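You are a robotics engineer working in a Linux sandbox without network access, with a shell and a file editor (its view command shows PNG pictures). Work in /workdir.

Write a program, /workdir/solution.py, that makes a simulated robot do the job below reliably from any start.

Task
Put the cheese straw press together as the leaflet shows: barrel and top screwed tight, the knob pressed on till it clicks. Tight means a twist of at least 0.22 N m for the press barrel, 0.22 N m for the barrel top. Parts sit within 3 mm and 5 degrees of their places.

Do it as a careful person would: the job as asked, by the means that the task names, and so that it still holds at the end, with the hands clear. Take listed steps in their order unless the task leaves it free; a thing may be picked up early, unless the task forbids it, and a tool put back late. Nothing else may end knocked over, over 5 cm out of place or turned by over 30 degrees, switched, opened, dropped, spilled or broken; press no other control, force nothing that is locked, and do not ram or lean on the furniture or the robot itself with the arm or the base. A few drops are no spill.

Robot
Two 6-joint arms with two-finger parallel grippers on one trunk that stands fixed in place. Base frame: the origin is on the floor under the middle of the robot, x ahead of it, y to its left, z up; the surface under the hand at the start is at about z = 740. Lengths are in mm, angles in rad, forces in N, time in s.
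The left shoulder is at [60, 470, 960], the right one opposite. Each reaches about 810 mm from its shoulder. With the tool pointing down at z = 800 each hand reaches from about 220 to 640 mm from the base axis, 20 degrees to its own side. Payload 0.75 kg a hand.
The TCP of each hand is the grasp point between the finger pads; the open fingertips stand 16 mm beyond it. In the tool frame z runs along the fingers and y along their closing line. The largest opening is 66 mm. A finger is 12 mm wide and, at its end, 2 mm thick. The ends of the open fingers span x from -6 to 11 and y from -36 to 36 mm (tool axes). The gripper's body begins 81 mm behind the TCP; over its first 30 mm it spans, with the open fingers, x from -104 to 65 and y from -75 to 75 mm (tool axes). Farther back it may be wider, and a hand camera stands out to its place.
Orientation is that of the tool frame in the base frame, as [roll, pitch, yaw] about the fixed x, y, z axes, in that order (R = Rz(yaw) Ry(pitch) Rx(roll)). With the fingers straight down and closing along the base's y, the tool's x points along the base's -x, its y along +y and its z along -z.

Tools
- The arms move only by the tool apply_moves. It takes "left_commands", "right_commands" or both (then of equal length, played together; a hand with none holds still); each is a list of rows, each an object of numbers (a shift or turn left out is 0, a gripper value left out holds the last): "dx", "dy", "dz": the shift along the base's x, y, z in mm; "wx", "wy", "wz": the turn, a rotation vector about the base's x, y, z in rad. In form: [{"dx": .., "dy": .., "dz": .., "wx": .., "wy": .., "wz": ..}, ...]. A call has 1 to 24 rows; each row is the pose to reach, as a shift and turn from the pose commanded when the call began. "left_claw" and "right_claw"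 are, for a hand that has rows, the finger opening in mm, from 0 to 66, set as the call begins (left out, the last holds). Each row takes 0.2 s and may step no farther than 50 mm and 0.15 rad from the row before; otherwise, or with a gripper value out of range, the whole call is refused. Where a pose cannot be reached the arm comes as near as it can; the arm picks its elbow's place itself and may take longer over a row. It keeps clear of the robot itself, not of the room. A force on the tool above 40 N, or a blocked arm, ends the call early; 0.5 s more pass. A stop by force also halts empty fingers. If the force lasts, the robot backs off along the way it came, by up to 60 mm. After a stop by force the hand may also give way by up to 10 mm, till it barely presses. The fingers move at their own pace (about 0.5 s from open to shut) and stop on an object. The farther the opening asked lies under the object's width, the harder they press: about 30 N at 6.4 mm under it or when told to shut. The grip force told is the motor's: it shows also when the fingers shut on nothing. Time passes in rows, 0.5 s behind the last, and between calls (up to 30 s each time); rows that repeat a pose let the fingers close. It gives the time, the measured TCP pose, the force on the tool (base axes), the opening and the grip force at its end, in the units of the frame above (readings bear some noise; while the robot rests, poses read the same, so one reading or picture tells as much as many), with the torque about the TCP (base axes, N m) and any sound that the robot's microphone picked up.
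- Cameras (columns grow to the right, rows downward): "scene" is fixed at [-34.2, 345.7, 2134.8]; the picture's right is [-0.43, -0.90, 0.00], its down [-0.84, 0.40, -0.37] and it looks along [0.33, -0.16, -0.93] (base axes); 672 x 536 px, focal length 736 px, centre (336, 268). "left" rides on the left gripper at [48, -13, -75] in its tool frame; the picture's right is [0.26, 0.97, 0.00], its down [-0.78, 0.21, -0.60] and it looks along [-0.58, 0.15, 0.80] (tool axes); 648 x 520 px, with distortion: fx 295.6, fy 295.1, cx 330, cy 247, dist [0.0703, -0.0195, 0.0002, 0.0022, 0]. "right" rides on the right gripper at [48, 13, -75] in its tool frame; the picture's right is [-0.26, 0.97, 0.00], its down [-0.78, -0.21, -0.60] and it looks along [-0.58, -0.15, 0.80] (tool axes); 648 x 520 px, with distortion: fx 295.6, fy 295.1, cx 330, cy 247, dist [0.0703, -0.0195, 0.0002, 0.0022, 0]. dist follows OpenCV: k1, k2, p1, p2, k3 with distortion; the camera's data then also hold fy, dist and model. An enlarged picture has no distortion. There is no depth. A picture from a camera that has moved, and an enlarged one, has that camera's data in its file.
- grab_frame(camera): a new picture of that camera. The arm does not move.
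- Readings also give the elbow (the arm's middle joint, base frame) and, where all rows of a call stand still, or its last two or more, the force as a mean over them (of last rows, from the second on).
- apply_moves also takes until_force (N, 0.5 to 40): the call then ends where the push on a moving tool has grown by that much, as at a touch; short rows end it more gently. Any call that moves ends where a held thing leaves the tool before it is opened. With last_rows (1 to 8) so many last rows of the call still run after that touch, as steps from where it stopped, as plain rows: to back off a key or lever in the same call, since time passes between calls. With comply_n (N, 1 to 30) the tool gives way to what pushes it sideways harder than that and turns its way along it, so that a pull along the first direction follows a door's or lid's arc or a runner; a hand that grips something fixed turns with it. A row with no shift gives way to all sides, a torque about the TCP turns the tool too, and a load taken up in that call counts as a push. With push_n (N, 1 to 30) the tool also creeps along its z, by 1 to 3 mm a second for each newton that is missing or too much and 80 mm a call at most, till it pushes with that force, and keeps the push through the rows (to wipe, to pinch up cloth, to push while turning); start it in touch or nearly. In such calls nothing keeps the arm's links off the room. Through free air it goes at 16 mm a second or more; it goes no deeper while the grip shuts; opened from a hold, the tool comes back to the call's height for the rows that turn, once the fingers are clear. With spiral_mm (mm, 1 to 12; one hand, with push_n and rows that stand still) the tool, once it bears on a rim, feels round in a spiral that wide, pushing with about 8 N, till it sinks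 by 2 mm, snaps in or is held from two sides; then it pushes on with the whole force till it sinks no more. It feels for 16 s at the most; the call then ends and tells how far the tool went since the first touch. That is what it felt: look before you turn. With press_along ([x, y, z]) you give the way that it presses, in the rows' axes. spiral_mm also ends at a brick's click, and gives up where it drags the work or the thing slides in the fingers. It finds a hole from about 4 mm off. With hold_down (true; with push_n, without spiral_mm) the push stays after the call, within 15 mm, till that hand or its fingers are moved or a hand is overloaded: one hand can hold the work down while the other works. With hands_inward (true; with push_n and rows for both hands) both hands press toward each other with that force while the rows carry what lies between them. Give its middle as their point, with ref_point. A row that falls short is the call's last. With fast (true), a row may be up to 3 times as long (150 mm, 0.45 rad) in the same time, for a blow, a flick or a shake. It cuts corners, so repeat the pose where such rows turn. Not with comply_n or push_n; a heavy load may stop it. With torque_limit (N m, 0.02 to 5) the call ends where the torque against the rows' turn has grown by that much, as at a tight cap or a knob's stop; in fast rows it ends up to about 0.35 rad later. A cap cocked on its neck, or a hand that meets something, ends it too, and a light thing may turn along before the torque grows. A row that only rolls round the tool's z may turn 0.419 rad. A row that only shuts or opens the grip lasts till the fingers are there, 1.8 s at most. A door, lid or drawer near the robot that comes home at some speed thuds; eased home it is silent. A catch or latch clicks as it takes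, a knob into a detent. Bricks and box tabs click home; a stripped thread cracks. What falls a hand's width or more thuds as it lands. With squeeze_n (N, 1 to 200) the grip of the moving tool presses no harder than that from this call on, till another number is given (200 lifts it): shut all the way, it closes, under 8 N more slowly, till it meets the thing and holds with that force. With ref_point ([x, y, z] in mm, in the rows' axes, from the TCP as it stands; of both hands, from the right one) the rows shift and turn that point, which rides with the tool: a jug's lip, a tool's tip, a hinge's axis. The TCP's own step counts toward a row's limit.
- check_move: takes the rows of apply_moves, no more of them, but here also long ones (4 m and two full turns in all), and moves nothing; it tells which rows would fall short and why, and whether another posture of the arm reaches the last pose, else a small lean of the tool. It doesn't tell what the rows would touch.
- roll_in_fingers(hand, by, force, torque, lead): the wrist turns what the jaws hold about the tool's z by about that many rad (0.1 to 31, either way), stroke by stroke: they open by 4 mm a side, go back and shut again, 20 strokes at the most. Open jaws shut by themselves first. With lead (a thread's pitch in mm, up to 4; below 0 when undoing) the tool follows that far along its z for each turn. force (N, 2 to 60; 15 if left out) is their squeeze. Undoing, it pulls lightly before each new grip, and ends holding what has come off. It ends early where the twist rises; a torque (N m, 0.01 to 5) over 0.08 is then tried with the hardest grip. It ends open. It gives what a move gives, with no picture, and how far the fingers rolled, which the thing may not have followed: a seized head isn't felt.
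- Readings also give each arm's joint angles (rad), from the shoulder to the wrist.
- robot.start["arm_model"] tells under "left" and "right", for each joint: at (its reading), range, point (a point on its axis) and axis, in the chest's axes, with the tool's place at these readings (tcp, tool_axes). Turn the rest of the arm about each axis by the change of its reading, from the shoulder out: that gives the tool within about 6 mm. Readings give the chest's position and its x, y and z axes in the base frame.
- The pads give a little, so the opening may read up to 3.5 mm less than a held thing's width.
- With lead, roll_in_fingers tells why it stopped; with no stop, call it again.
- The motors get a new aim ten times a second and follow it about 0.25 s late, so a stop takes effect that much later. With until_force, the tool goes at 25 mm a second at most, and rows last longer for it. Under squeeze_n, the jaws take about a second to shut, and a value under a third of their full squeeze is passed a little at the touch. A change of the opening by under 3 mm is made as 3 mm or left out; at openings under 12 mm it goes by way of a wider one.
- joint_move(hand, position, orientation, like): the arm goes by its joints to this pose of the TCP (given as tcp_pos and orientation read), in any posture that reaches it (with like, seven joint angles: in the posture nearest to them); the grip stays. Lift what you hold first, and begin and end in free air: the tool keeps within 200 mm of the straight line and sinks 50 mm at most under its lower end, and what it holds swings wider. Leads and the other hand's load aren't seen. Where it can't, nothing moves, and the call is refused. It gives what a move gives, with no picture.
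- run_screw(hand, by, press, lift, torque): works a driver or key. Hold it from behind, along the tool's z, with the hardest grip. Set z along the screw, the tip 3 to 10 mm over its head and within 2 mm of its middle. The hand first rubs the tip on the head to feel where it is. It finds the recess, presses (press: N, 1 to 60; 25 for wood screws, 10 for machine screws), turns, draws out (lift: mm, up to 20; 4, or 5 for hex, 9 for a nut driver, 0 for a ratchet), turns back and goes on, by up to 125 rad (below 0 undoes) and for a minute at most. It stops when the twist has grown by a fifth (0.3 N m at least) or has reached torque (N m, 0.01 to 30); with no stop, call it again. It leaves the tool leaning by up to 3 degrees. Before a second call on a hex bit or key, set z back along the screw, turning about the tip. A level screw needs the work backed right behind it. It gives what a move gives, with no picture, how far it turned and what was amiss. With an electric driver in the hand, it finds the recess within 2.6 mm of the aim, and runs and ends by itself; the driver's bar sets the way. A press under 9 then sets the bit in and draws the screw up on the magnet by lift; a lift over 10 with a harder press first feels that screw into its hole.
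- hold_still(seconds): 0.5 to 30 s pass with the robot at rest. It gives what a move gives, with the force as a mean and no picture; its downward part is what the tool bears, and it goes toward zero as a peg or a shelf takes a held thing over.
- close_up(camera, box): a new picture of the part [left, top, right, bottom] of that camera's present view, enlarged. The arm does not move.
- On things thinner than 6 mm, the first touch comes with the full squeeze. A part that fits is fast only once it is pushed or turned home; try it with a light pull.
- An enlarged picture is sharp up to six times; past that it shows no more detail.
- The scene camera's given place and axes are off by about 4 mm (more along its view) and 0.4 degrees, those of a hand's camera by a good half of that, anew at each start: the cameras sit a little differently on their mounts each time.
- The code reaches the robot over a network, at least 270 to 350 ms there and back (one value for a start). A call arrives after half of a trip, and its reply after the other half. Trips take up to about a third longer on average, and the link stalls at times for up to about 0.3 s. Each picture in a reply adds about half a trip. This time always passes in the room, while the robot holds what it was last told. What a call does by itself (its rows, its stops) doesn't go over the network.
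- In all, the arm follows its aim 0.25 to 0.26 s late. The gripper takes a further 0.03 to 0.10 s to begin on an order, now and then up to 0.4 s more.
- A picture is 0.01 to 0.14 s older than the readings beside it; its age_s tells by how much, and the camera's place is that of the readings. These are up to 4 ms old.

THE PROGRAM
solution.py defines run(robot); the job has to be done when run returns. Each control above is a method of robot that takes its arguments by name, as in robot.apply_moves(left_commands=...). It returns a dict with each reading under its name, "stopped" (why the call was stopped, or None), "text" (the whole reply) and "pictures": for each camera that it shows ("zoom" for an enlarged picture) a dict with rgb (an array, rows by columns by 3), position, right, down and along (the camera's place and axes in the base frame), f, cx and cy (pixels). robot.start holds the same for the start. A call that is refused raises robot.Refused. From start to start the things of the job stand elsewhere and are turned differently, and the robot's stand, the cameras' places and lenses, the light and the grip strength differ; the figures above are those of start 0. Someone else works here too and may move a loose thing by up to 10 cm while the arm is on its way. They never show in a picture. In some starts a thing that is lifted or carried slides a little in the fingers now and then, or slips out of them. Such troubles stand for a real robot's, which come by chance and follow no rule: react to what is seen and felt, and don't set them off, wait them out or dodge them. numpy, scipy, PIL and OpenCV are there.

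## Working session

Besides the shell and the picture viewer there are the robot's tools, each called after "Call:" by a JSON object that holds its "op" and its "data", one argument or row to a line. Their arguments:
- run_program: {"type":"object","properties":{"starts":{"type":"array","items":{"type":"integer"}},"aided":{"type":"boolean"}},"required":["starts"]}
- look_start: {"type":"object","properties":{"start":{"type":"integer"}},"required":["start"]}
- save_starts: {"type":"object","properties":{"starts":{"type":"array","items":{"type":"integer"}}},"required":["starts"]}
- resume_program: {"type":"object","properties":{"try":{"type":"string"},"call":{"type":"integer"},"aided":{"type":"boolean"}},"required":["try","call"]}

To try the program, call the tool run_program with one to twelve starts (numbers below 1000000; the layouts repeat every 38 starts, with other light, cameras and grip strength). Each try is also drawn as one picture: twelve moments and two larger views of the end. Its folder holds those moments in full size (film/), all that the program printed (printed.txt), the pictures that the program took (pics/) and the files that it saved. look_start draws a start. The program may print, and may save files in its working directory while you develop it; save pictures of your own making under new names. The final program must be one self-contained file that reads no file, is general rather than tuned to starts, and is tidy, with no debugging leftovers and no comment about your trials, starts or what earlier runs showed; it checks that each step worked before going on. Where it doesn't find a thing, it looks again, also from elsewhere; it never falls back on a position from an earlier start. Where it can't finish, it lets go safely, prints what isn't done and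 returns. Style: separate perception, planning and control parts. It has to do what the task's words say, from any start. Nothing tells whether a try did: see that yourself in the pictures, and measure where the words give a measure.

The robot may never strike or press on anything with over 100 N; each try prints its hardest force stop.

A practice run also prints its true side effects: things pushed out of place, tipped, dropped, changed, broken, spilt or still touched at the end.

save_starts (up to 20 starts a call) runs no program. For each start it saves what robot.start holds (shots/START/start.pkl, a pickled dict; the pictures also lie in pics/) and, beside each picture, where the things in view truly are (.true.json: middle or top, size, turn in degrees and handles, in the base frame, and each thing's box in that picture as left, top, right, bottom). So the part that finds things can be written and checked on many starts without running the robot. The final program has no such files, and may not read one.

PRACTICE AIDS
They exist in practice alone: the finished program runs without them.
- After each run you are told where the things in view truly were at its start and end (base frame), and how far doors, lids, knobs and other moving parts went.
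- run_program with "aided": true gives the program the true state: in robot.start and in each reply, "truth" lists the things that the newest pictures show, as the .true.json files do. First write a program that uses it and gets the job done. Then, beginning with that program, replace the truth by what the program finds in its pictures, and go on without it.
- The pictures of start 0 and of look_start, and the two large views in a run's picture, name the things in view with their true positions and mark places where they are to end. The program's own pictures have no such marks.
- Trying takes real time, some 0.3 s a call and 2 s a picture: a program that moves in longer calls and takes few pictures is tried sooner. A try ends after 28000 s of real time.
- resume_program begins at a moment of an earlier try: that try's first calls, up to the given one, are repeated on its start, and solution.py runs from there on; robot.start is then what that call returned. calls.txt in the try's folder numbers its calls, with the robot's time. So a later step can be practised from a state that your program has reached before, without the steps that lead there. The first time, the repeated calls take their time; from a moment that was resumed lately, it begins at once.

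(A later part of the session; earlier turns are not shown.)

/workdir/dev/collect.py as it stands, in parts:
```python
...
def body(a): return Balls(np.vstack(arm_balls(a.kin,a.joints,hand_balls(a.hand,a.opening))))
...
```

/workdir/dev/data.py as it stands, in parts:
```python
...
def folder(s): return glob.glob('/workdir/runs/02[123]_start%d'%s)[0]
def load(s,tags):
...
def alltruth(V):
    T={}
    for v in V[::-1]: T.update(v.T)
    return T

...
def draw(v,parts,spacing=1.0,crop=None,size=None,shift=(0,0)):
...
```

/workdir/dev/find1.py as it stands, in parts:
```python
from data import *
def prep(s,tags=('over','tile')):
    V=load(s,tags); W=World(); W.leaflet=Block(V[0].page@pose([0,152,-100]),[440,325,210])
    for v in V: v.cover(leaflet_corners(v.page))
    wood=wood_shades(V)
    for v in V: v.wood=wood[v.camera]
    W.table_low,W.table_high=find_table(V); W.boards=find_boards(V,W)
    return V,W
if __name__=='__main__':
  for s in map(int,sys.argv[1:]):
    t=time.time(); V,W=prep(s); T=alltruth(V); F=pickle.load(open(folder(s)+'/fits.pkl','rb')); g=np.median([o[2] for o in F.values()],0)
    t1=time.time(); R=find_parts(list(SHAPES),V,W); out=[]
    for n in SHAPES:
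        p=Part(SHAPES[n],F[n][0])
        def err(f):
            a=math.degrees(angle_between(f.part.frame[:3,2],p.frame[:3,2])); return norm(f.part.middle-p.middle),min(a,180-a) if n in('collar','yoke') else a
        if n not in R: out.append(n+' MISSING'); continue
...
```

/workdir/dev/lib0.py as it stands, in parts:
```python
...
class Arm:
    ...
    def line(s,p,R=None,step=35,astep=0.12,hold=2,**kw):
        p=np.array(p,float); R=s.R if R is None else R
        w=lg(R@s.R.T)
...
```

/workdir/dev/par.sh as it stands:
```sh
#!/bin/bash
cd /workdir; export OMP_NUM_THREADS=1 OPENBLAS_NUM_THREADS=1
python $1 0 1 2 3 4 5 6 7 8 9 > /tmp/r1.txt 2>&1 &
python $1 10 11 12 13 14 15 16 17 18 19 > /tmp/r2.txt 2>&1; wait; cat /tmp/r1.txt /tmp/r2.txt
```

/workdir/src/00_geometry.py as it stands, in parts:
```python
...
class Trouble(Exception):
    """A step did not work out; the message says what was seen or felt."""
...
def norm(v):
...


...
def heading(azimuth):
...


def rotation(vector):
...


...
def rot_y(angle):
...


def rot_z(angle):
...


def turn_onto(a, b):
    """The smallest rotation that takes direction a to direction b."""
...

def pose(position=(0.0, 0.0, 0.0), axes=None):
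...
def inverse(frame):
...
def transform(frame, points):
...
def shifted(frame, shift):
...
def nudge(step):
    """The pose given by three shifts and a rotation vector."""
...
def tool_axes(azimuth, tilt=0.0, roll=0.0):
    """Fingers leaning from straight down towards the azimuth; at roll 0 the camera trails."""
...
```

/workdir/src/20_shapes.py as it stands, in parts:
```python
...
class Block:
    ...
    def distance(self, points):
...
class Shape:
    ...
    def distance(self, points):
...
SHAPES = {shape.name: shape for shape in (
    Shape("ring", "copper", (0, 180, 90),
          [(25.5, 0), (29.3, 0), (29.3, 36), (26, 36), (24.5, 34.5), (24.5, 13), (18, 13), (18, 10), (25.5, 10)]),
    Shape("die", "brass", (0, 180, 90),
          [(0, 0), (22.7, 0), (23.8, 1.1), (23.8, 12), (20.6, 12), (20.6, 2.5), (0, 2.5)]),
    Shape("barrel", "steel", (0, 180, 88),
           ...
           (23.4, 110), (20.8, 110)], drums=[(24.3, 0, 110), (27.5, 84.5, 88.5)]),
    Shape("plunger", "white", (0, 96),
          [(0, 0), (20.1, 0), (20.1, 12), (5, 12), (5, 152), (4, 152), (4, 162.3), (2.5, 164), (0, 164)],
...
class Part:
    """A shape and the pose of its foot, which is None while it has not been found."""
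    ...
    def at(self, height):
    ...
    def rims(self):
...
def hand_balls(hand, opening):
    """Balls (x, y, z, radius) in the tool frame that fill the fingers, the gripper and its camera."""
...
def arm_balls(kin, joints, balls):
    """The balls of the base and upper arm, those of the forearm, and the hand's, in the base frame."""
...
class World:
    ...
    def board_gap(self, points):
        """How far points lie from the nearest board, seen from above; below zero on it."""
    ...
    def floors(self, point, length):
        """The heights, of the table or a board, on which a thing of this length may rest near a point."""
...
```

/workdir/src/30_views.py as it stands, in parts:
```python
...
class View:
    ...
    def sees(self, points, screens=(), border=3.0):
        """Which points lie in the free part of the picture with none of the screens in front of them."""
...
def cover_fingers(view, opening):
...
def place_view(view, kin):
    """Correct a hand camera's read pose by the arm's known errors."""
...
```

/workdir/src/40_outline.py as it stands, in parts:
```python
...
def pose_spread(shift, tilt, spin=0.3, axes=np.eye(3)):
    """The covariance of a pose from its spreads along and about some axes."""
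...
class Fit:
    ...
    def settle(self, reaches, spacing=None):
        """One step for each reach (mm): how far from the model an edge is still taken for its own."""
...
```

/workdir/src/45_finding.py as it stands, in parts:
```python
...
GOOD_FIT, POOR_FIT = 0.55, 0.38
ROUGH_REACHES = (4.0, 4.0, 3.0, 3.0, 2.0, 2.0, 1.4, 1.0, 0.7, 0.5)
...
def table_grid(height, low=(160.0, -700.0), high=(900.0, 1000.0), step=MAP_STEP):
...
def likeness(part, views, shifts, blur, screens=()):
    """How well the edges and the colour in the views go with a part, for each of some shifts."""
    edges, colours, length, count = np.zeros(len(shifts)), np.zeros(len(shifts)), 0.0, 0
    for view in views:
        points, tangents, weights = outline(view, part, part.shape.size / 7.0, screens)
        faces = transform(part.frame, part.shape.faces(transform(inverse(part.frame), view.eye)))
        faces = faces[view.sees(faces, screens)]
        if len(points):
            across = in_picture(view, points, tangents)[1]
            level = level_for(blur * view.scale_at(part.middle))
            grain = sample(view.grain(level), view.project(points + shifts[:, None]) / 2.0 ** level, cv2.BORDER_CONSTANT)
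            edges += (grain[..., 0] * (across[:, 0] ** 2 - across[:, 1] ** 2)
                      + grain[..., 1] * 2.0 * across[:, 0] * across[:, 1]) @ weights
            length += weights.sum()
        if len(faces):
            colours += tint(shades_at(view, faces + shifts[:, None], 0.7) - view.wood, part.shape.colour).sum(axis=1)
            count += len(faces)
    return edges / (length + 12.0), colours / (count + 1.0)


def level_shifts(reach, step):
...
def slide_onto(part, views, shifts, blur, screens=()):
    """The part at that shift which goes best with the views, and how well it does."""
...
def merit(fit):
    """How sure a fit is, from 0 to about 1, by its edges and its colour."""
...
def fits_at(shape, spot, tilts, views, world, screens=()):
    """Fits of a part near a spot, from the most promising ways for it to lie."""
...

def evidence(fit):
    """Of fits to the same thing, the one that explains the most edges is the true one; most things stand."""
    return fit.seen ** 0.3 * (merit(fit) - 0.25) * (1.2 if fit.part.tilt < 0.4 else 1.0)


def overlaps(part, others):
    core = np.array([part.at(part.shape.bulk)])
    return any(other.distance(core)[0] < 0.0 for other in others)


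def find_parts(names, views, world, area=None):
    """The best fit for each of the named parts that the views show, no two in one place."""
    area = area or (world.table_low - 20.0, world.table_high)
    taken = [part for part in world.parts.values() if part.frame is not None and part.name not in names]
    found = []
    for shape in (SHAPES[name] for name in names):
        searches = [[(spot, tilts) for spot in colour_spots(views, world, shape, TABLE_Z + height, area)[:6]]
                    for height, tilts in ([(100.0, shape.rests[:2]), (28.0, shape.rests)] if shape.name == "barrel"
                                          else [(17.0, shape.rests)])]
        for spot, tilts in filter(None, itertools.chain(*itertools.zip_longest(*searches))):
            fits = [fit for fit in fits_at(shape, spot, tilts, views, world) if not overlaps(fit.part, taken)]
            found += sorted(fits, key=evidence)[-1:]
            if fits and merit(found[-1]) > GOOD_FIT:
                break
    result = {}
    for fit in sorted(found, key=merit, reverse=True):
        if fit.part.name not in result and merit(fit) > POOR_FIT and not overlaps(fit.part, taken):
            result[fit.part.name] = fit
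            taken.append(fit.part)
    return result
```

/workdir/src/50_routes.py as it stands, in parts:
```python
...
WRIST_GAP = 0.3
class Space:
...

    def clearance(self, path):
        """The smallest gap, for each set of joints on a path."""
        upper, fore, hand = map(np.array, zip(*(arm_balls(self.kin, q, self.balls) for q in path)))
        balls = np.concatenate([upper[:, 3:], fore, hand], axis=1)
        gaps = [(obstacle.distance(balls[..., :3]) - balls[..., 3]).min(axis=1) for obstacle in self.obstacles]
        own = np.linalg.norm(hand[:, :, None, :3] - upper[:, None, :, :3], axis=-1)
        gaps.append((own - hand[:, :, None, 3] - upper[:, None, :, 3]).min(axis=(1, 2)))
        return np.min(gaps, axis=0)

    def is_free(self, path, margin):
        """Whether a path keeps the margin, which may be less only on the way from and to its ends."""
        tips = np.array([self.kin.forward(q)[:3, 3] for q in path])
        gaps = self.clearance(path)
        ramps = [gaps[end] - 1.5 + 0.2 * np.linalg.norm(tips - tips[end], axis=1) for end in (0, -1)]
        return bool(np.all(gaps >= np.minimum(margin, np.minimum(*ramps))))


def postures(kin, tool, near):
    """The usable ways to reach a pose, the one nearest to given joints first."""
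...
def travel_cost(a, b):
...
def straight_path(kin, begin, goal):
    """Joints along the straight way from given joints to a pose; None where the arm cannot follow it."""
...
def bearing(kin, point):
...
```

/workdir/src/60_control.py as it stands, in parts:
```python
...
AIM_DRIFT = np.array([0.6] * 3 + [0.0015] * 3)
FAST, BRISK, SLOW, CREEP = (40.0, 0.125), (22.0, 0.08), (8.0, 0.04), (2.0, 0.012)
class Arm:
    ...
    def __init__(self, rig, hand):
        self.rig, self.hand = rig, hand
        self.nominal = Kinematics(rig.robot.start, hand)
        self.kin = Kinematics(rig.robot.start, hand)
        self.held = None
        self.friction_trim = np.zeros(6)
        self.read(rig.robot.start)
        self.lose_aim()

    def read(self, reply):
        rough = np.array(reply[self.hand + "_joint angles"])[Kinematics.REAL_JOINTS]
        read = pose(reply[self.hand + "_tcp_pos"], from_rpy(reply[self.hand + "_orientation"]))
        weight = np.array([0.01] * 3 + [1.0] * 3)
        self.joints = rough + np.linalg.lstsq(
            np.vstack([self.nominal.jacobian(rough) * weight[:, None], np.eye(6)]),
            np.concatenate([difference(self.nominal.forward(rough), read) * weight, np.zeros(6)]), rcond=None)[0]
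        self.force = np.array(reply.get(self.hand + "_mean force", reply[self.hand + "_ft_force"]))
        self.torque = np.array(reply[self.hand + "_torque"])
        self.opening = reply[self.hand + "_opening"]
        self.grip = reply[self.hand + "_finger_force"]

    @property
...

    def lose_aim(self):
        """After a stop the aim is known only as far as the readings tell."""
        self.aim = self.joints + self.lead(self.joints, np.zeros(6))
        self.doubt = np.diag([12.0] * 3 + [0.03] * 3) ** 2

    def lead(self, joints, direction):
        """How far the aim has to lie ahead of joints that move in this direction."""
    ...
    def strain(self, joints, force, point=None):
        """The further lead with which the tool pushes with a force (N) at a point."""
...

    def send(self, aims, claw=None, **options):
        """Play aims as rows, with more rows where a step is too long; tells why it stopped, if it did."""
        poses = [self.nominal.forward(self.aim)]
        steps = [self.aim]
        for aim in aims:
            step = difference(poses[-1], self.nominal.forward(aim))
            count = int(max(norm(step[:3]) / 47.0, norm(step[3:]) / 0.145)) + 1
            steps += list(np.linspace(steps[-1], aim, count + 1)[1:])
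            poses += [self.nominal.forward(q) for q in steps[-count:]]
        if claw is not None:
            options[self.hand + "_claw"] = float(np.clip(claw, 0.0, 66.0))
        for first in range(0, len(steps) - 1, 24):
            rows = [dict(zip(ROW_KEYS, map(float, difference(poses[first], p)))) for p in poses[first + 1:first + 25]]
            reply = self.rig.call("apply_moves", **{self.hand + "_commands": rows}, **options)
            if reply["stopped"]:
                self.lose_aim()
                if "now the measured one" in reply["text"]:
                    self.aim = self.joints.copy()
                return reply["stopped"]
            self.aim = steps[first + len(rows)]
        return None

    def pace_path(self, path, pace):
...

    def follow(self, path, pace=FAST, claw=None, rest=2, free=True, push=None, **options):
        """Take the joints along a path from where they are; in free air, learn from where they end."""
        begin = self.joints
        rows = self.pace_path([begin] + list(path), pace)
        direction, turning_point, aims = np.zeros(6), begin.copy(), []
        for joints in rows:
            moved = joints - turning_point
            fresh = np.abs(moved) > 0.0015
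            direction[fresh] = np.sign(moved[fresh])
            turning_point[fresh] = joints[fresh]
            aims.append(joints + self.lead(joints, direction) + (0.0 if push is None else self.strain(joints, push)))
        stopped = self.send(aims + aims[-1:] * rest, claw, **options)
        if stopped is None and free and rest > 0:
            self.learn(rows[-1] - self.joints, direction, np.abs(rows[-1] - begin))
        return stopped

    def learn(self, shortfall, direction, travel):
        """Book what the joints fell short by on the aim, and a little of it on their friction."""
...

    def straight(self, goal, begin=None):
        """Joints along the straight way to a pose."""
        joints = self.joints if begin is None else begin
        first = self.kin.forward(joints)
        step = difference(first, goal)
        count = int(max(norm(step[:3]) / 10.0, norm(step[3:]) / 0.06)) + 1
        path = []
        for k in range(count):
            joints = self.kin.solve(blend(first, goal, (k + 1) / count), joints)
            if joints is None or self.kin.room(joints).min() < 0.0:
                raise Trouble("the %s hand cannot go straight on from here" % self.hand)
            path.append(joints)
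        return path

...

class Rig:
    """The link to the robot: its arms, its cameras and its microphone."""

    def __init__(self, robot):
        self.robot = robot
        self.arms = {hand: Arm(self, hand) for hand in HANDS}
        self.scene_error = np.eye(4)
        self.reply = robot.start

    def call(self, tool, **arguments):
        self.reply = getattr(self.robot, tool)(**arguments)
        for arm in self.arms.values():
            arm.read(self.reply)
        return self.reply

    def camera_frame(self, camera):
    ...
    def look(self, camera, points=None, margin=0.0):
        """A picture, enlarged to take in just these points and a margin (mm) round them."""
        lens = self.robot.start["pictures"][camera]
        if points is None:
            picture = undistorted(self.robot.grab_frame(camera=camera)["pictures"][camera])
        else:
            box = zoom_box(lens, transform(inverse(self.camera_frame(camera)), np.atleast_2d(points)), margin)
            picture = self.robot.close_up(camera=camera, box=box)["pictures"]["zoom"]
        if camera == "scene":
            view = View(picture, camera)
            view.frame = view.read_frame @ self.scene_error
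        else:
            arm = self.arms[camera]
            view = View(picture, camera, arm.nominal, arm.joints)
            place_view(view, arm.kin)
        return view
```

View /workdir/pics/a.png

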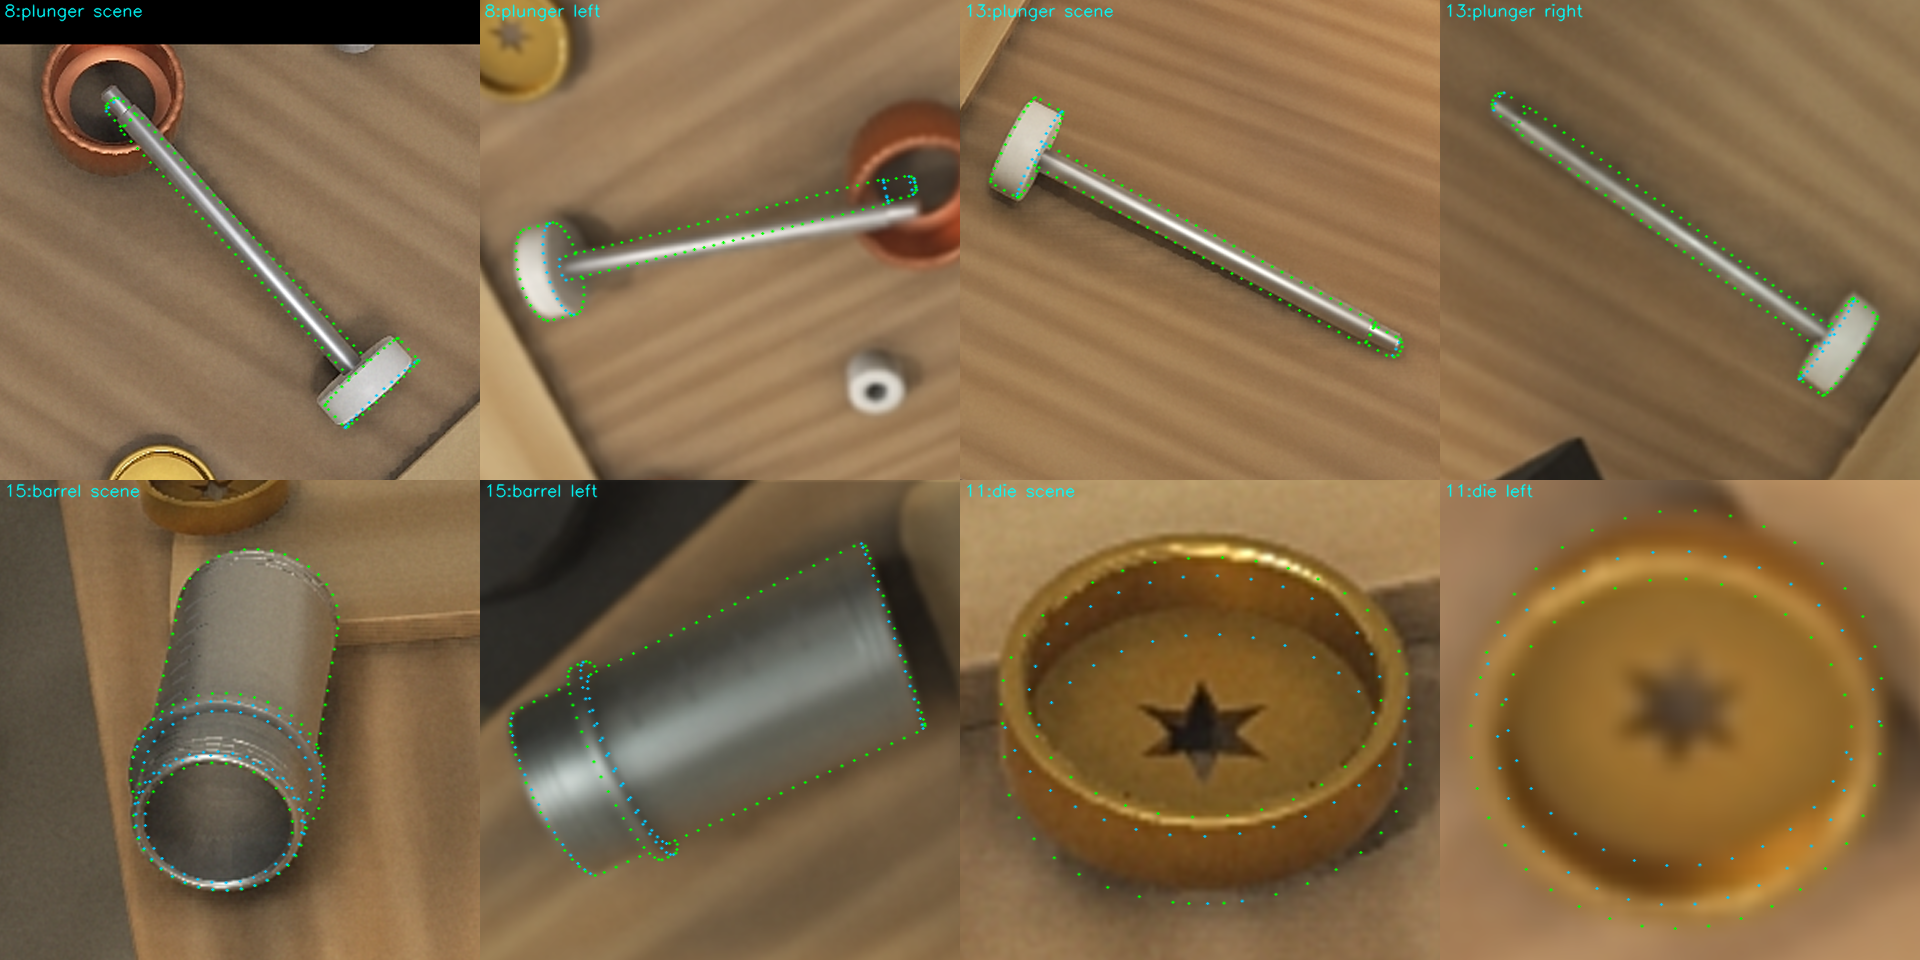

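```bash
cd /workdir; cat > dev/ed.py <<'E'
def sub(p,a,b,n=1):
    p='/workdir/'+p; s=open(p).read(); assert a in s,(p,a); open(p,'w').write(s.replace(a,b) if n==0 else s.replace(a,b,n))
def cut(p,a,b,new):
    """replace from the start of a up to (not including) b; b None = end"""
    p='/workdir/'+p; s=open(p).read(); i=s.index(a); j=len(s) if b is None else s.index(b,i+1); open(p,'w').write(s[:i]+new+s[j:])
E
python - <<'E'
import sys; sys.path.insert(0,'dev')
from ed import *
sub('src/20_shapes.py','"white", (0, 96),','"white", (0, 96, 88, 80),')
p='src/45_finding.py'
cut(p,'def evidence','def overlaps','''def evidence(fit):
    """Of fits to the same thing, the one that explains the most edges is the true one; most things stand."""
    return fit.seen ** 0.3 * (merit(fit) - 0.2) * (1.2 if fit.part.tilt < 0.4 else 1.0)


def polished(fit, tries=6):
    """The best of some fits that begin a little aside of a given one."""
    random, shape = np.random.default_rng(0), fit.part.shape
    spread = pose_spread(3.0, 0.1, 0.1)
    for _ in range(tries):
        pivot = pose(fit.part.at(shape.bulk))
        jolt = nudge(random.normal(size=6) * ([0.8] * 3 + [2.0 / shape.size] * 3))
        other = Fit(Part(shape, pivot @ jolt @ inverse(pivot) @ fit.part.frame), fit.views, spread, fit.screens, floor=fit.floor)
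        fit = max(fit, other.settle(ROUGH_REACHES[-5:]), key=lambda each: each.score)
    return fit


def best_fit(fits):
    best = max(fits, key=evidence, default=None)
    return polished(best) if best is not None and 0.2 < merit(best) < 0.62 else best


''')
cut(p,'            fits = [fit for fit in fits_at','    result = {}','''            fit = best_fit(fit for fit in fits_at(shape, spot, tilts, views, world) if not overlaps(fit.part, taken))
            if fit is not None:
                found.append(fit)
                if merit(fit) > GOOD_FIT:
                    break
''')
s=open(p).read()+'''

def refit(part, views, world, screens=()):
    """A closer fit of a loose part that is about where it was; None if the views do not show it there."""
    shape = part.shape
    again = Fit(part, views, pose_spread(5.0, 0.1, 0.1), screens,
                floor=min(world.floors(part.middle, 1e3), key=lambda z: abs(z - part.rims[:, 2].min())))
    fit = best_fit([again.settle(ROUGH_REACHES), *fits_at(shape, part.at(shape.bulk), shape.rests, views, world, screens)])
    return fit.settle((0.5, 0.35, 0.35), shape.size / 25.0) if merit(fit) > POOR_FIT else None
'''
open(p,'w').write(s)
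E
cat > dev/find3.py <<'E'
from find1 import *
for s in map(int,sys.argv[1:]):
    V,W=prep(s); T=alltruth(V); F=pickle.load(open(folder(s)+'/fits.pkl','rb')); g=np.median([o[2] for o in F.values()],0)
    t0=time.time(); R=find_parts(list(SHAPES),V,W); out=[]; t1=time.time()
    C=load(s,('close',)); wood={v.camera:v.wood for v in V}
    for n in SHAPES:
        if n not in R: out.append(n+' MISSING'); continue
        c=[v for v in C if v.tag=='close '+n]
        if not c or n not in c[0].T: out.append(n[:4]+' -'); continue
        c=c[0]; c.wood=wood[c.camera]; t=c.T[n]; moved=norm(np.array(t['centre'])-T[n]['centre'])>5
        f=refit(R[n].part,[c],W)
        if f is None: out.append(n[:4]+(' moved' if moved else ' LOST')); continue
        e=f.part.middle-g-t['centre']; a=math.degrees(f.part.tilt)-t['tilt']
        if n in('collar','yoke') and abs(a)>90: a=180-math.degrees(f.part.tilt)-t['tilt']
        out.append('%s %.2f>%.2f'%(n[:4],merit(R[n]),merit(f))+(' !!%.1f,%.1f %.0fd'%(norm(e[:2]),e[2],a) if norm(e)>2 or abs(a)>3 else ''))
    print(s,' '.join(out),'%.0f+%.0fs'%(t1-t0,time.time()-t1),flush=True)
E
time dev/par.sh dev/find3.py
```

```text
0 ring 0.63>0.62 die 0.64>0.69 barr 0.57>0.72 plun 0.68>0.76 yoke 0.63>0.57 top 0.63>0.71 coll 0.72>0.78 knob 0.68>0.78 9+3s
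1 ring 0.65>0.61 die 0.63>0.76 barr 0.58>0.70 plun 0.54>0.68 yoke 0.75>0.61 top 0.65>0.68 coll 0.71>0.74 knob 0.60>0.80 14+3s
2 ring 0.65>0.63 die 0.62>0.75 barr 0.55>0.67 plun 0.63>0.78 !!3.3,0.6 0d yoke 0.69>0.60 top 0.65>0.68 coll 0.66>0.73 knob 0.65>0.84 10+3s
3 ring 0.69>0.66 die 0.70>0.72 barr 0.60>0.71 plun 0.53>0.73 yoke 0.67>0.56 top MISSING coll 0.67>0.77 knob 0.66>0.75 19+3s
4 ring 0.66>0.61 die 0.68>0.72 !!2.6,0.1 1d barr 0.63>0.73 plun 0.62>0.65 !!3.9,-0.5 -0d yoke 0.68>0.55 top 0.70>0.69 !!2.2,1.2 3d coll 0.67>0.71 !!3.2,0.9 1d knob 0.61>0.84 8+3s
5 ring 0.62>0.65 die 0.62>0.71 barr 0.58>0.68 !!2.4,-1.3 0d plun 0.68>0.75 yoke 0.66>0.61 !!3.7,-0.5 1d top 0.63>0.69 coll 0.69>0.77 !!2.5,-0.1 1d knob 0.64>0.77 9+3s
6 ring 0.63>0.53 die 0.63>0.63 !!2.8,0.2 1d barr 0.63>0.63 !!2.7,-1.2 0d plun 0.61>0.62 yoke 0.63>0.53 !!5.5,-0.4 0d top 0.64>0.64 !!2.3,0.4 1d coll 0.66>0.65 !!2.7,0.4 2d knob 0.66>0.77 10+3s
7 ring 0.65>0.65 die 0.68>0.70 !!2.6,0.1 2d barr 0.59>0.73 !!4.0,-1.1 0d plun 0.59>0.50 yoke 0.66>0.62 !!3.5,-0.6 0d top 0.68>0.60 !!2.5,-0.8 -1d coll 0.65>0.74 knob 0.62>0.79 11+3s
8 ring 0.60>0.64 die 0.64>0.74 barr 0.58>0.67 !!2.9,-0.7 0d plun 0.46>0.52 yoke 0.64>0.59 !!4.4,0.1 1d top 0.64>0.65 coll 0.74>0.77 knob 0.77>0.84 !!3.4,0.4 1d 14+3s
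9 ring 0.65>0.69 die 0.66>0.71 barr 0.62>0.71 plun 0.64>0.73 yoke 0.62>0.57 !!2.1,-1.0 -2d top 0.69>0.70 coll moved knob 0.69>0.84 !!2.3,0.6 1d 11+3s
10 ring 0.66>0.61 die 0.60>0.72 barr 0.52>0.65 plun 0.67>0.68 yoke 0.59>0.48 top 0.63>0.67 coll 0.69>0.76 knob 0.58>0.81 17+3s
11 ring 0.66>0.66 die 0.61>0.75 barr 0.59>0.67 plun LOST yoke 0.66>0.64 top 0.65>0.66 coll 0.71>0.75 knob 0.67>0.80 10+3s
12 ring 0.68>0.66 die 0.67>0.75 barr 0.62>0.70 !!1.9,-1.2 0d plun 0.60>0.76 yoke moved top 0.68>0.70 coll 0.70>0.75 knob 0.69>0.82 10+3s
13 ring 0.67>0.65 die 0.68>0.76 barr 0.61>0.71 plun 0.58>0.66 !!1.9,-1.2 -1d yoke 0.68>0.61 !!2.3,0.5 0d top 0.70>0.71 coll 0.66>0.78 knob 0.70>0.85 8+2s
14 ring 0.68>0.63 die 0.73>0.70 barr 0.63>0.66 plun 0.65>0.78 yoke 0.71>0.60 top 0.71>0.67 coll 0.66>0.75 knob 0.66>0.82 9+3s
15 ring 0.64>0.62 die 0.63>0.66 barr 0.44>0.60 plun 0.63>0.73 yoke 0.64>0.57 top 0.62>0.64 coll 0.70>0.75 knob 0.61>0.75 18+3s
16 ring 0.67>0.66 die 0.68>0.79 barr 0.61>0.55 !!2.6,-0.9 -0d plun 0.61>0.82 !!2.2,0.5 0d yoke 0.61>0.58 !!2.3,-0.4 -0d top 0.67>0.71 coll 0.60>0.73 !!2.2,1.1 -0d knob 0.77>0.85 10+3s
17 ring 0.67>0.65 die 0.63>0.69 barr 0.51>0.72 plun 0.68>0.77 yoke 0.60>0.61 top 0.66>0.67 coll 0.62>0.74 knob 0.66>0.84 14+3s
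18 ring 0.66>0.69 die 0.68>0.76 barr 0.63>0.63 !!2.0,-0.4 0d plun 0.58>0.63 yoke 0.70>0.62 !!2.9,0.1 0d top 0.68>0.73 coll 0.66>0.73 knob 0.69>0.81 12+3s
19 ring moved die 0.68>0.77 barr 0.59>0.71 plun 0.51>0.71 yoke 0.67>0.61 top 0.70>0.72 coll 0.61>0.75 knob 0.66>0.86 14+3s
real	2m46.187s
user	5m21.068s
sys	0m0.961s
```

```bash
cd /workdir; cat > /tmp/m.py <<'E'
import sys; sys.path.insert(0,'/workdir/dev')
from find1 import *
ims=[];lab=[]
for s,n in ((11,'plunger'),(7,'plunger'),(10,'yoke'),(8,'plunger')):
    V,W=prep(s); F=pickle.load(open(folder(s)+'/fits.pkl','rb')); p=Part(SHAPES[n],F[n][0])
    c=[v for v in load(s,('close',)) if v.tag=='close '+n][0]; c.wood={v.camera:v.wood for v in V}[c.camera]
    f=Fit(p,[c],pose_spread(3,.1)).settle(ROUGH_REACHES); print(s,f.score,merit(f),f.seen,c.T[n]['centre'],p.middle)
    im=draw(c,[f.part],3); m=cv2.resize(c.covered,None,fx=4,fy=4,interpolation=0)[:im.shape[0],:im.shape[1]]>0; im[m,2]=160
    ims.append(cv2.resize(im,(480,385))); lab.append(str(s))
mksheet(ims,4,'/workdir/pics/a.png',lab)
E
python /tmp/m.py
```

```text
11 0.8293819629287267 0.3317527851714907 566.8706451804917 [714.0, -249.0, 753.0] [ 717.79 -248.54  751.02]
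7 0.5671448817928562 0.5671448817928562 398.8705676370405 [616.0, -89.0, 832.0] [616.47 -84.76 831.52]
10 0.5784728269064021 0.5784728269064021 1207.1735029341162 [471.0, 621.0, 754.0] [472.99 620.13 752.83]
8 0.5401626392391388 0.36904103040373715 726.6834423908047 [416.0, 105.0, 772.0] [419.35 102.96 770.9 ]
```

View /workdir/pics/a.png

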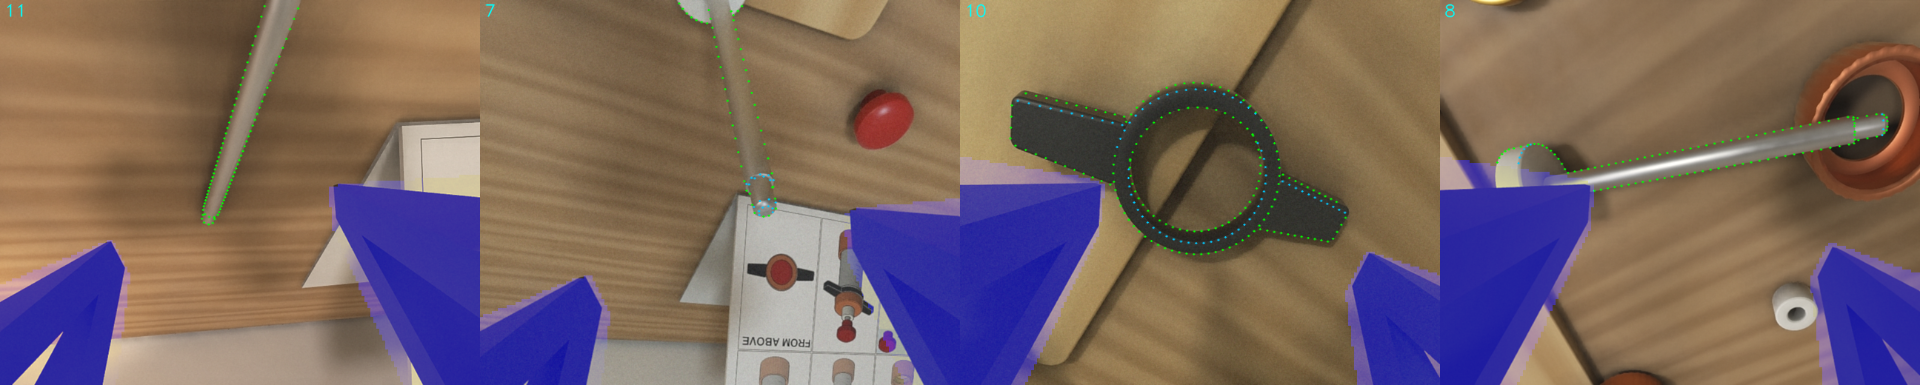

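```bash
cd /workdir; python - <<'E'
import sys; sys.path.insert(0,'dev')
from ed import *
p='src/45_finding.py'
sub(p,'colours / (count + 1.0)','(colours + 3.0) / (count + 4.0)')
cut(p,'def refit',None,'''def finished(fit):
    return fit.settle((0.5, 0.35, 0.35), fit.part.shape.size / 25.0)


def refit(part, views, world, screens=()):
    """A closer fit of a loose part that is about where it was; None if the views do not show it there."""
    floor = min(world.floors(part.middle, 1e3), key=lambda z: abs(z - part.rims[:, 2].min()))
    again = Fit(part, views, pose_spread(5.0, 0.1, 0.1), screens, floor=floor).settle(ROUGH_REACHES)
    fit = best_fit([again, *fits_at(part.shape, part.at(part.shape.bulk), part.shape.rests, views, world, screens)])
    return finished(fit) if fit.score > 0.42 and merit(fit) > 0.28 else None


def fit_upright(part, views, screens, reach, rise=0.7, lean=0.003):
    """The fit of a part that stands within a reach of its pose, about as high and as straight."""
    shifts = level_shifts(reach, 1.5)
    found = slide_onto(part, views, shifts, 1.5, screens)[1]
    moved = [Part(screen.shape, shifted(screen.frame, found.middle - part.middle)) for screen in screens]
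    return finished(Fit(found, views, pose_spread([2.0, 2.0, rise], lean, 0.05), moved).settle(ROUGH_REACHES[3:]))


def fit_held(part, view):
    """The fit of a part in the fingers, where it may have slid, or swung about the line between the pads."""
    axes, pad = view.tool[:3, :3], transform(view.tool, PAD)
    spread = pose_spread([2.0, 0.7, 2.0], [0.015, 0.05], 0.03, axes)
    fit = Fit(part, [view], spread, pivot=pad).settle(ROUGH_REACHES[4:])
    if fit.score < 0.55:
        shifts = level_shifts(12.0, 1.5)[:, [0, 2, 1]] @ axes.T
        for swings in (np.linspace(-0.2, 0.2, 9), np.linspace(-1.3, 1.3, 45)):
            guesses = [slide_onto(Part(part.shape, pose(pad, rotation(axes[:, 1] * swing)) @ shifted(part.frame, -pad)),
                                  [view], shifts, 1.0) for swing in swings]
            for _, guess in sorted(guesses, key=lambda guess: -guess[0])[:3]:
                other = Fit(guess, [view], spread, pivot=pad).settle(ROUGH_REACHES[4:])
                fit = other if other.score > fit.score + 0.04 and other.seen > 0.3 * fit.seen else fit
            if fit.score > 0.45:
                break
    return finished(fit)


def least_seen(views, world, hint, tried):
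    """The place on the table where another look is most needed, near a hint if there is one."""
    grid = table_grid(TABLE_Z + 15.0, world.table_low + 30.0, (760.0, world.table_high[1] - 30.0), 20.0)
    seen = np.zeros(grid.shape[:2], np.float32)
    for view in views:
        seen += view.sees(grid) * (0.6 if view.camera == "scene" else 1.0)
    need = cv2.GaussianBlur(0.3 ** seen * (world.leaflet.distance(grid) > 0.0), (0, 0), 2.5)
    for spot in tried:
        need = need * (1.0 - 0.95 * np.exp(-np.sum((grid - spot)[..., :2] ** 2, axis=-1) / 110.0 ** 2))
    centre, spread = ((450.0, 200.0), 600.0) if hint is None else (hint[:2], 250.0)
    need = need / (1.0 + np.sum((grid[..., :2] - centre) ** 2, axis=-1) / spread ** 2)
    return grid[np.unravel_index(need.argmax(), need.shape)]


''')
p='src/60_control.py'
cut(p,'        self.held = None','        self.friction_trim','''        self.held = self.hold = self.resting = None
        self.wide = 66.0
''')
sub(p,'''        self.grip = reply[self.hand + "_finger_force"]
''','''        if self.held is not None:
            self.held.frame = self.tool @ self.hold
''')
sub(p,'''    def lose_aim(self):''','''    def body(self, joints):
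        return np.vstack(arm_balls(self.kin, joints, hand_balls(self.hand, self.opening)))

    def lose_aim(self):''')
sub(p,'''Play aims as rows, with more rows where a step is too long; tells why it stopped, if it did.''','''Play aims as rows, with more rows where a step is too long.''')
sub(p,'''                return reply["stopped"]
            self.aim = steps[first + len(rows)]
        return None
''','''                raise Trouble("the %s hand was stopped: %s" % (self.hand, reply["stopped"]))
            self.aim = steps[first + len(rows)]
''')
sub(p,'''        stopped = self.send(aims + aims[-1:] * rest, claw, **options)
        if stopped is None and free and rest > 0:
            self.learn(rows[-1] - self.joints, direction, np.abs(rows[-1] - begin))
        return stopped
''','''        self.send(aims + aims[-1:] * rest, claw)
        if free and rest > 0:
            self.learn(rows[-1] - self.joints, direction, np.ptp(np.vstack([begin, rows]), axis=0))
''')
sub(p,'free=True, push=None, **options):','free=True, push=None):')
sub(p,'def send(self, aims, claw=None, **options):','def send(self, aims, claw=None):')
sub(p,'''        if claw is not None:
            options[self.hand + "_claw"] = float(np.clip(claw, 0.0, 66.0))
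''','''        options = {} if claw is None else {self.hand + "_claw": float(np.clip(claw, 0.0, 66.0))}
''')
cut(p,'    def straight(self','class Rig','''    def straight(self, *goals):
        """Joints along straight ways from pose to pose."""
        path = [self.joints]
        for goal in goals:
            piece = straight_path(self.kin, path[-1], goal)
            if piece is None:
                raise Trouble("the %s hand cannot go straight on from here" % self.hand)
            path += piece
        return path[1:]

    def glide(self, goal, pace=BRISK, **options):
        self.follow(self.straight(goal), pace, **options)

    def line_up(self, goal, way, tolerance=0.8):
        """Come to a pose along a way, again from a little back until the readings agree with it."""
        self.follow(self.straight(shifted(goal, -12.0 * way), goal), BRISK)
        for _ in range(3):
            error = (goal - self.tool)[:3, 3]
            if norm(np.cross(error, way)) < tolerance and abs(error @ way) < 2.0:
                break
            self.doubt += np.diag(1.5 * AIM_DRIFT) ** 2
            self.follow(self.straight(shifted(goal, -10.0 * way), goal), SLOW)

    def advance(self, goal, way, beyond=0.0, pace=SLOW):
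        """Go on to a pose, aiming beyond it, where something may be in the way; tells by how much it fell short."""
        self.glide(shifted(goal, beyond * way), pace, free=False)
        return float((goal - self.tool)[:3, 3] @ way)

    def back_off(self, way, length):
        """Go straight along a way, as much of the length as the arm can."""
        for share in (1.0, 0.7, 0.4, 0.2):
            path = straight_path(self.kin, self.joints, shifted(self.tool, share * length * way))
            if path is not None and path[-1][2] > min(0.3, self.joints[2] - 0.05):
                return self.follow(path, BRISK, rest=1)

    def set_claw(self, opening):
        """Open or shut the fingers while the arm stays where it is, without strain."""
        rows = 3 + int(abs(self.opening - opening) / 25.0)
        self.send([self.joints + self.lead(self.joints, np.zeros(6))] * rows, opening)

    def grip(self, width):
        """Shut the fingers; tells whether they met something of this width."""
        self.set_claw(0.0)
        for _ in range(2):
            if self.opening > width + 1.5:
                self.set_claw(0.0)
        return width - 4.5 < self.opening < width + 2.0

    def let_go(self):
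        self.held = None
        self.set_claw(self.wide)
        if self.opening < self.wide - 3.0:
            self.set_claw(self.wide)


''')
sub(p,'''        self.reply = robot.start

''','''        self.reply = robot.start
        self.wood = {}
        self.sounds = []

''')
sub(p,'''            arm.read(self.reply)
''','''            arm.read(self.reply)
        self.sounds += [line for line in self.reply["text"].splitlines() if line.startswith("heard")]
''')
sub(p,'''            place_view(view, arm.kin)
        return view
''','''            place_view(view, arm.kin)
            cover_fingers(view, arm.opening)
        view.wood = self.wood.get(camera)
        return view


''')
E
cat > src/55_grasps.py <<'E'
# ======================================================================================
# Planning: grasps, and places to set parts down
# ======================================================================================

LEFT_REACH = (290.0, 528.0)
STAND_OFF, LIFT = 70.0, 45.0
STANDING_LEANS, LYING_LEANS = (0.0, 0.3, 0.55, 0.8, 1.0), (0.8, 0.95, 1.1, 1.25, 1.4)


class Grip:
    """A part's width, and the heights on its axis at which the pads take it.

    There is one height for fitting it, some for moving it, and one for when it is upside down.
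    Its weight is at the height of its balance.
    """

    def __init__(self, width, fitting, moving, balance, upturned=None, upturned_width=None):
        self.width, self.fitting, self.moving, self.balance = width, fitting, moving, balance
        self.upturned, self.upturned_width = upturned, upturned_width or width


GRIPS = {
    "ring": Grip(58.6, 27.0, (26.0, 20.0), 18.0, 9.0),
    "die": Grip(47.6, 14.0, (11.0, 13.0), 5.0, 1.0),
    "barrel": Grip(48.2, 100.0, (55.0, 40.0, 102.0), 57.0, 11.0),
    "plunger": Grip(10.0, 149.0, (60.0, 35.0, 85.0, 115.0, 145.0), 60.0),
    "yoke": Grip(59.8, 9.5, (10.0, 11.5), 5.0),
    "top": Grip(58.0, 14.0, (12.0, 14.0), 10.0, 3.0),
    "collar": Grip(26.0, 15.0, (11.0, 13.5), 9.0),
    "knob": Grip(39.8, 25.0, (22.0,), 20.0, 3.0, 22.0),
}


class Aim:
    """A tool pose, the straight way (a shift) back from it, and what speaks against it.

    Once it is checked, it also has its arm, and the joints at the far end of that way.
    """

    def __init__(self, cost, tool, back, **notes):
        self.cost, self.tool, self.back, self.notes = cost, tool, back, notes
        self.arm = self.before = None


def posture_cost(joints, near):
    return (0.3 * travel_cost(near, joints) + 0.5 * abs(joints[3]) + 0.1 * abs(joints[5])
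            + 2.0 * max(0.0, 0.75 - joints[2]) + 2.0 * max(0.0, 0.6 - abs(joints[4])))


def best_aim(arm, aims, space, shun=(), margin=0.4, usable=None):
    """The cheapest aim that the arm can go to through a space, best at some distance from things to shun."""
    ranked = sorted(((aim.cost + posture_cost(joints, arm.joints), aim, joints) for aim in aims
                     for joints in postures(arm.kin, aim.tool, arm.joints)), key=lambda entry: entry[0])
    best = None
    for cost, aim, joints in ranked[:400]:
        if best is not None and cost >= best.cost:
            break
        if space.clearance([joints])[0] < margin:
            continue
        path = straight_path(arm.kin, joints, shifted(aim.tool, aim.back))
        if path is None or path[-1][2] < 0.33 or min(abs(q[4]) for q in path) < WRIST_GAP - 0.05:
            continue
        path = [joints] + path[::-2]
        if space.clearance(path).min() < margin or (usable is not None and not usable(aim)):
            continue
        if shun:
            cost += 0.3 * max(0.0, 12.0 - space.clearance(path, shun).min())
        if best is None or cost < best.cost:
            best = Aim(cost, aim.tool, aim.back, **aim.notes)
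            best.arm, best.before = arm, path[1]
    return best


def squared_frame(part, kin):
    """The part's pose, spun so that its y axis is level, or the other way up if it is alike both ways."""
    frame = part.frame
    if part.name in ("collar", "yoke") and part.tilt > math.pi / 2.0:
        frame = frame @ pose(UP * part.shape.height, rot_y(math.pi))
    if part.shape.wings is not None:
        return frame
    axis = frame[:3, 2]
    if abs(axis[2]) > 0.94:
        turn = rot_z(bearing(kin, part.middle)) @ rot_y(math.pi * (axis[2] < 0.0))
        return pose(frame[:3, 3], turn_onto(turn[:, 2], axis) @ turn)
    return pose(frame[:3, 3], rot_z(math.atan2(axis[1], axis[0])) @ rot_y(math.acos(axis[2])))


def grasp_aims(part, kin, leans, heights, width, turns=None):
    """Ways to close the fingers across a part's axis, leaning by so much from straight along it."""
    frames = [squared_frame(part, kin)]
    if part.name == "collar" and abs(frames[0][2, 2]) < 0.5:
        frames.append(frames[0] @ pose(UP * part.shape.height, rot_y(math.pi)))
    if turns is None:
        turns = (np.radians([0, 20, -20, 40, -40, 180, 160, 200, 140, 220]) if part.shape.wings is not None
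                 else np.radians(np.arange(0, 360, 15)))
    for frame, lean, height, turn, roll in itertools.product(frames, leans, heights, turns, (0.0, math.pi)):
        axes = tool_axes(turn, lean, roll)
        local = pose(UP * height - axes @ PAD, axes)
        tool = frame @ local
        if tool[2, 2] < -0.25 and (roll == 0.0 or abs(math.sin(lean)) > 0.01):
            slope = abs(frame[2, 2])
            cost = (2.5 * slope * abs(math.sin(lean)) + 5.0 * abs(tool[2, 1]) + 0.5 * (1.0 + tool[2, 2])
                    + 0.03 * (1.0 - slope) * abs(height - GRIPS[part.name].balance) + 0.2 * heights.index(height)
                    + (part.shape.wings is not None) * abs(math.sin(turn)))
            yield Aim(cost, tool, -STAND_OFF * tool[:3, 2], hold=inverse(local), height=height, width=width,
                      kind=(lean, height, roll))


def opening_for(width):
    return min(66.0, width + 16.0)


def upright_tool(tool, hold, place):
    """The tool pose, as like a given one as can be, that has the held part upright with its foot at a place."""
    axes = turn_onto(tool[:3, :3] @ hold[:3, 2], UP) @ tool[:3, :3]
    return pose(place - axes @ hold[:3, 3], axes)


def placing_aims(kin, hold, place, back, cost=0.0, count=16):
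    """The ways, spun about the vertical, to have a held part upright with its foot at a place."""
    closing = hold[1, :3]
    first = bearing(kin, place) + math.pi / 2.0 - math.atan2(closing[1], closing[0])
    for spin in first + np.arange(count) * 2.0 * math.pi / count:
        yield Aim(cost, pose(place, rot_z(spin)) @ inverse(hold), back, place=place)


def free_spots(world, part, left, others):
    """Flat places where the left hand can take a part from above, and what speaks against each."""
    spots = table_grid(TABLE_Z, (max(world.table_low[0], 230.0) + 55.0, -150.0), (620.0, world.table_high[1] - 150.0), 18.0)
    spots = spots.reshape(-1, 3)
    edge = world.board_gap(spots)
    spots[edge < 0.0, 2] += BOARD_SIZE[2]
    reach = np.linalg.norm((spots - left.shoulder)[:, :2], axis=1)
    room = np.min([other.distance(spots + height * UP) - 35.0 * (other.rims[:, 2].max() > TABLE_Z + 90.0)
                   for other in others for height in (8.0, 40.0)] + [world.leaflet.distance(spots + 20.0 * UP) - 40.0], axis=0)
    room -= part.shape.span
    good = (reach > LEFT_REACH[0]) & (reach < LEFT_REACH[1]) & (np.abs(edge) > part.shape.radius + 14.0) & (room > 28.0)
    cost = (0.003 * np.linalg.norm(spots - part.middle, axis=1) + 0.03 * np.maximum(0.0, 70.0 - room)
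            + 0.02 * np.maximum(0.0, 60.0 - np.abs(edge)) + 0.5 * (edge < 0.0))
    return sorted(zip(cost[good], spots[good]), key=lambda entry: entry[0])


def plan_standing(arm, hold, spots, space, shun=()):
    """How an arm can stand a part, held in this way, on one of some spots, and draw its fingers back."""
    def can_leave(aim):
        return bool(postures(arm.kin, shifted(aim.tool, -50.0 * aim.tool[:3, 2]), arm.joints))

    longest = 595.0 + arm.kin.HAND * math.hypot(hold[2, 0], hold[2, 1])
    spots = [entry for entry in spots if norm((entry[1] - arm.kin.shoulder)[:2]) < longest]
    for first in range(0, min(len(spots), 48), 8):
        aims = [aim for cost, spot in spots[first:first + 8] for aim in placing_aims(arm.kin, hold, spot, LIFT * UP, cost, 12)]
        best = best_aim(arm, aims, space, shun, usable=can_leave)
        if best is not None:
            return best
    return None


def holder_aims(kin, site):
    """Ways for a hand to hold the barrel from the side, under its flange."""
    for swing, tilt, height in itertools.product(np.linspace(-0.9, 0.9, 13), (1.5, 1.42), (82.0, 76.0, 88.0)):
        axes = tool_axes(bearing(kin, site) + swing, tilt)
        yield Aim(abs(swing) + 3.0 * (1.5 - tilt) + 0.05 * abs(height - 82.0),
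                  pose(site + height * UP - axes @ PAD, axes), -STAND_OFF * axes[:, 2], height=height)


def taking_aims(frame, giving_tool, grip):
    """Ways to take a part by its top from a hand that holds its foot, with the fingers crosswise."""
    closing = frame[:3, :3].T @ giving_tool[:3, 1]
    for turn in math.atan2(closing[1], closing[0]) + np.array([0.0, math.pi]):
        local = pose(UP * grip.fitting - tool_axes(turn) @ PAD, tool_axes(turn))
        yield Aim(0.0, frame @ local, STAND_OFF * frame[:3, 2], hold=inverse(local), height=grip.fitting, width=grip.width)


def giving_aims(hold, taker):
    """Ways to hold a part out in the air between the arms, its top towards the taker."""
    for x, z, side, spin in itertools.product((370.0, 300.0, 440.0), (1050.0, 1130.0), (0.0, 0.4, -0.4), range(12)):
        axis = heading(side + math.copysign(math.pi / 2.0, taker.kin.shoulder[1]))
        frame = pose([x, 0.0, z], turn_onto(UP, axis) @ rot_z(spin * math.pi / 6.0))
        tool = frame @ inverse(hold)
        yield Aim(abs(side) + abs(x - 370.0) / 300.0 + (z - 1050.0) / 300.0, tool, -STAND_OFF * tool[:3, 2], frame=frame)


E
python - <<'E'
import sys; sys.path.insert(0,'/workdir/dev')
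from ed import *
p='src/50_routes.py'
cut(p,'    def clearance(self, path):','    def is_free','''    def clearance(self, path, obstacles=None):
        """The smallest gap, for each set of joints on a path."""
        upper, fore, hand = map(np.array, zip(*(arm_balls(self.kin, q, self.balls) for q in path)))
        balls = np.concatenate([upper[:, 3:], fore, hand], axis=1)
        gaps = [(obstacle.distance(balls[..., :3]) - balls[..., 3]).min(axis=1) for obstacle in obstacles or self.obstacles]
        own = np.linalg.norm(hand[:, :, None, :3] - upper[:, None, :, :3], axis=-1)
        gaps.append((own - hand[:, :, None, 3] - upper[:, None, :, 3]).min(axis=(1, 2)))
        return np.min(gaps, axis=0)

''')
E
```

```text
(no output)
```

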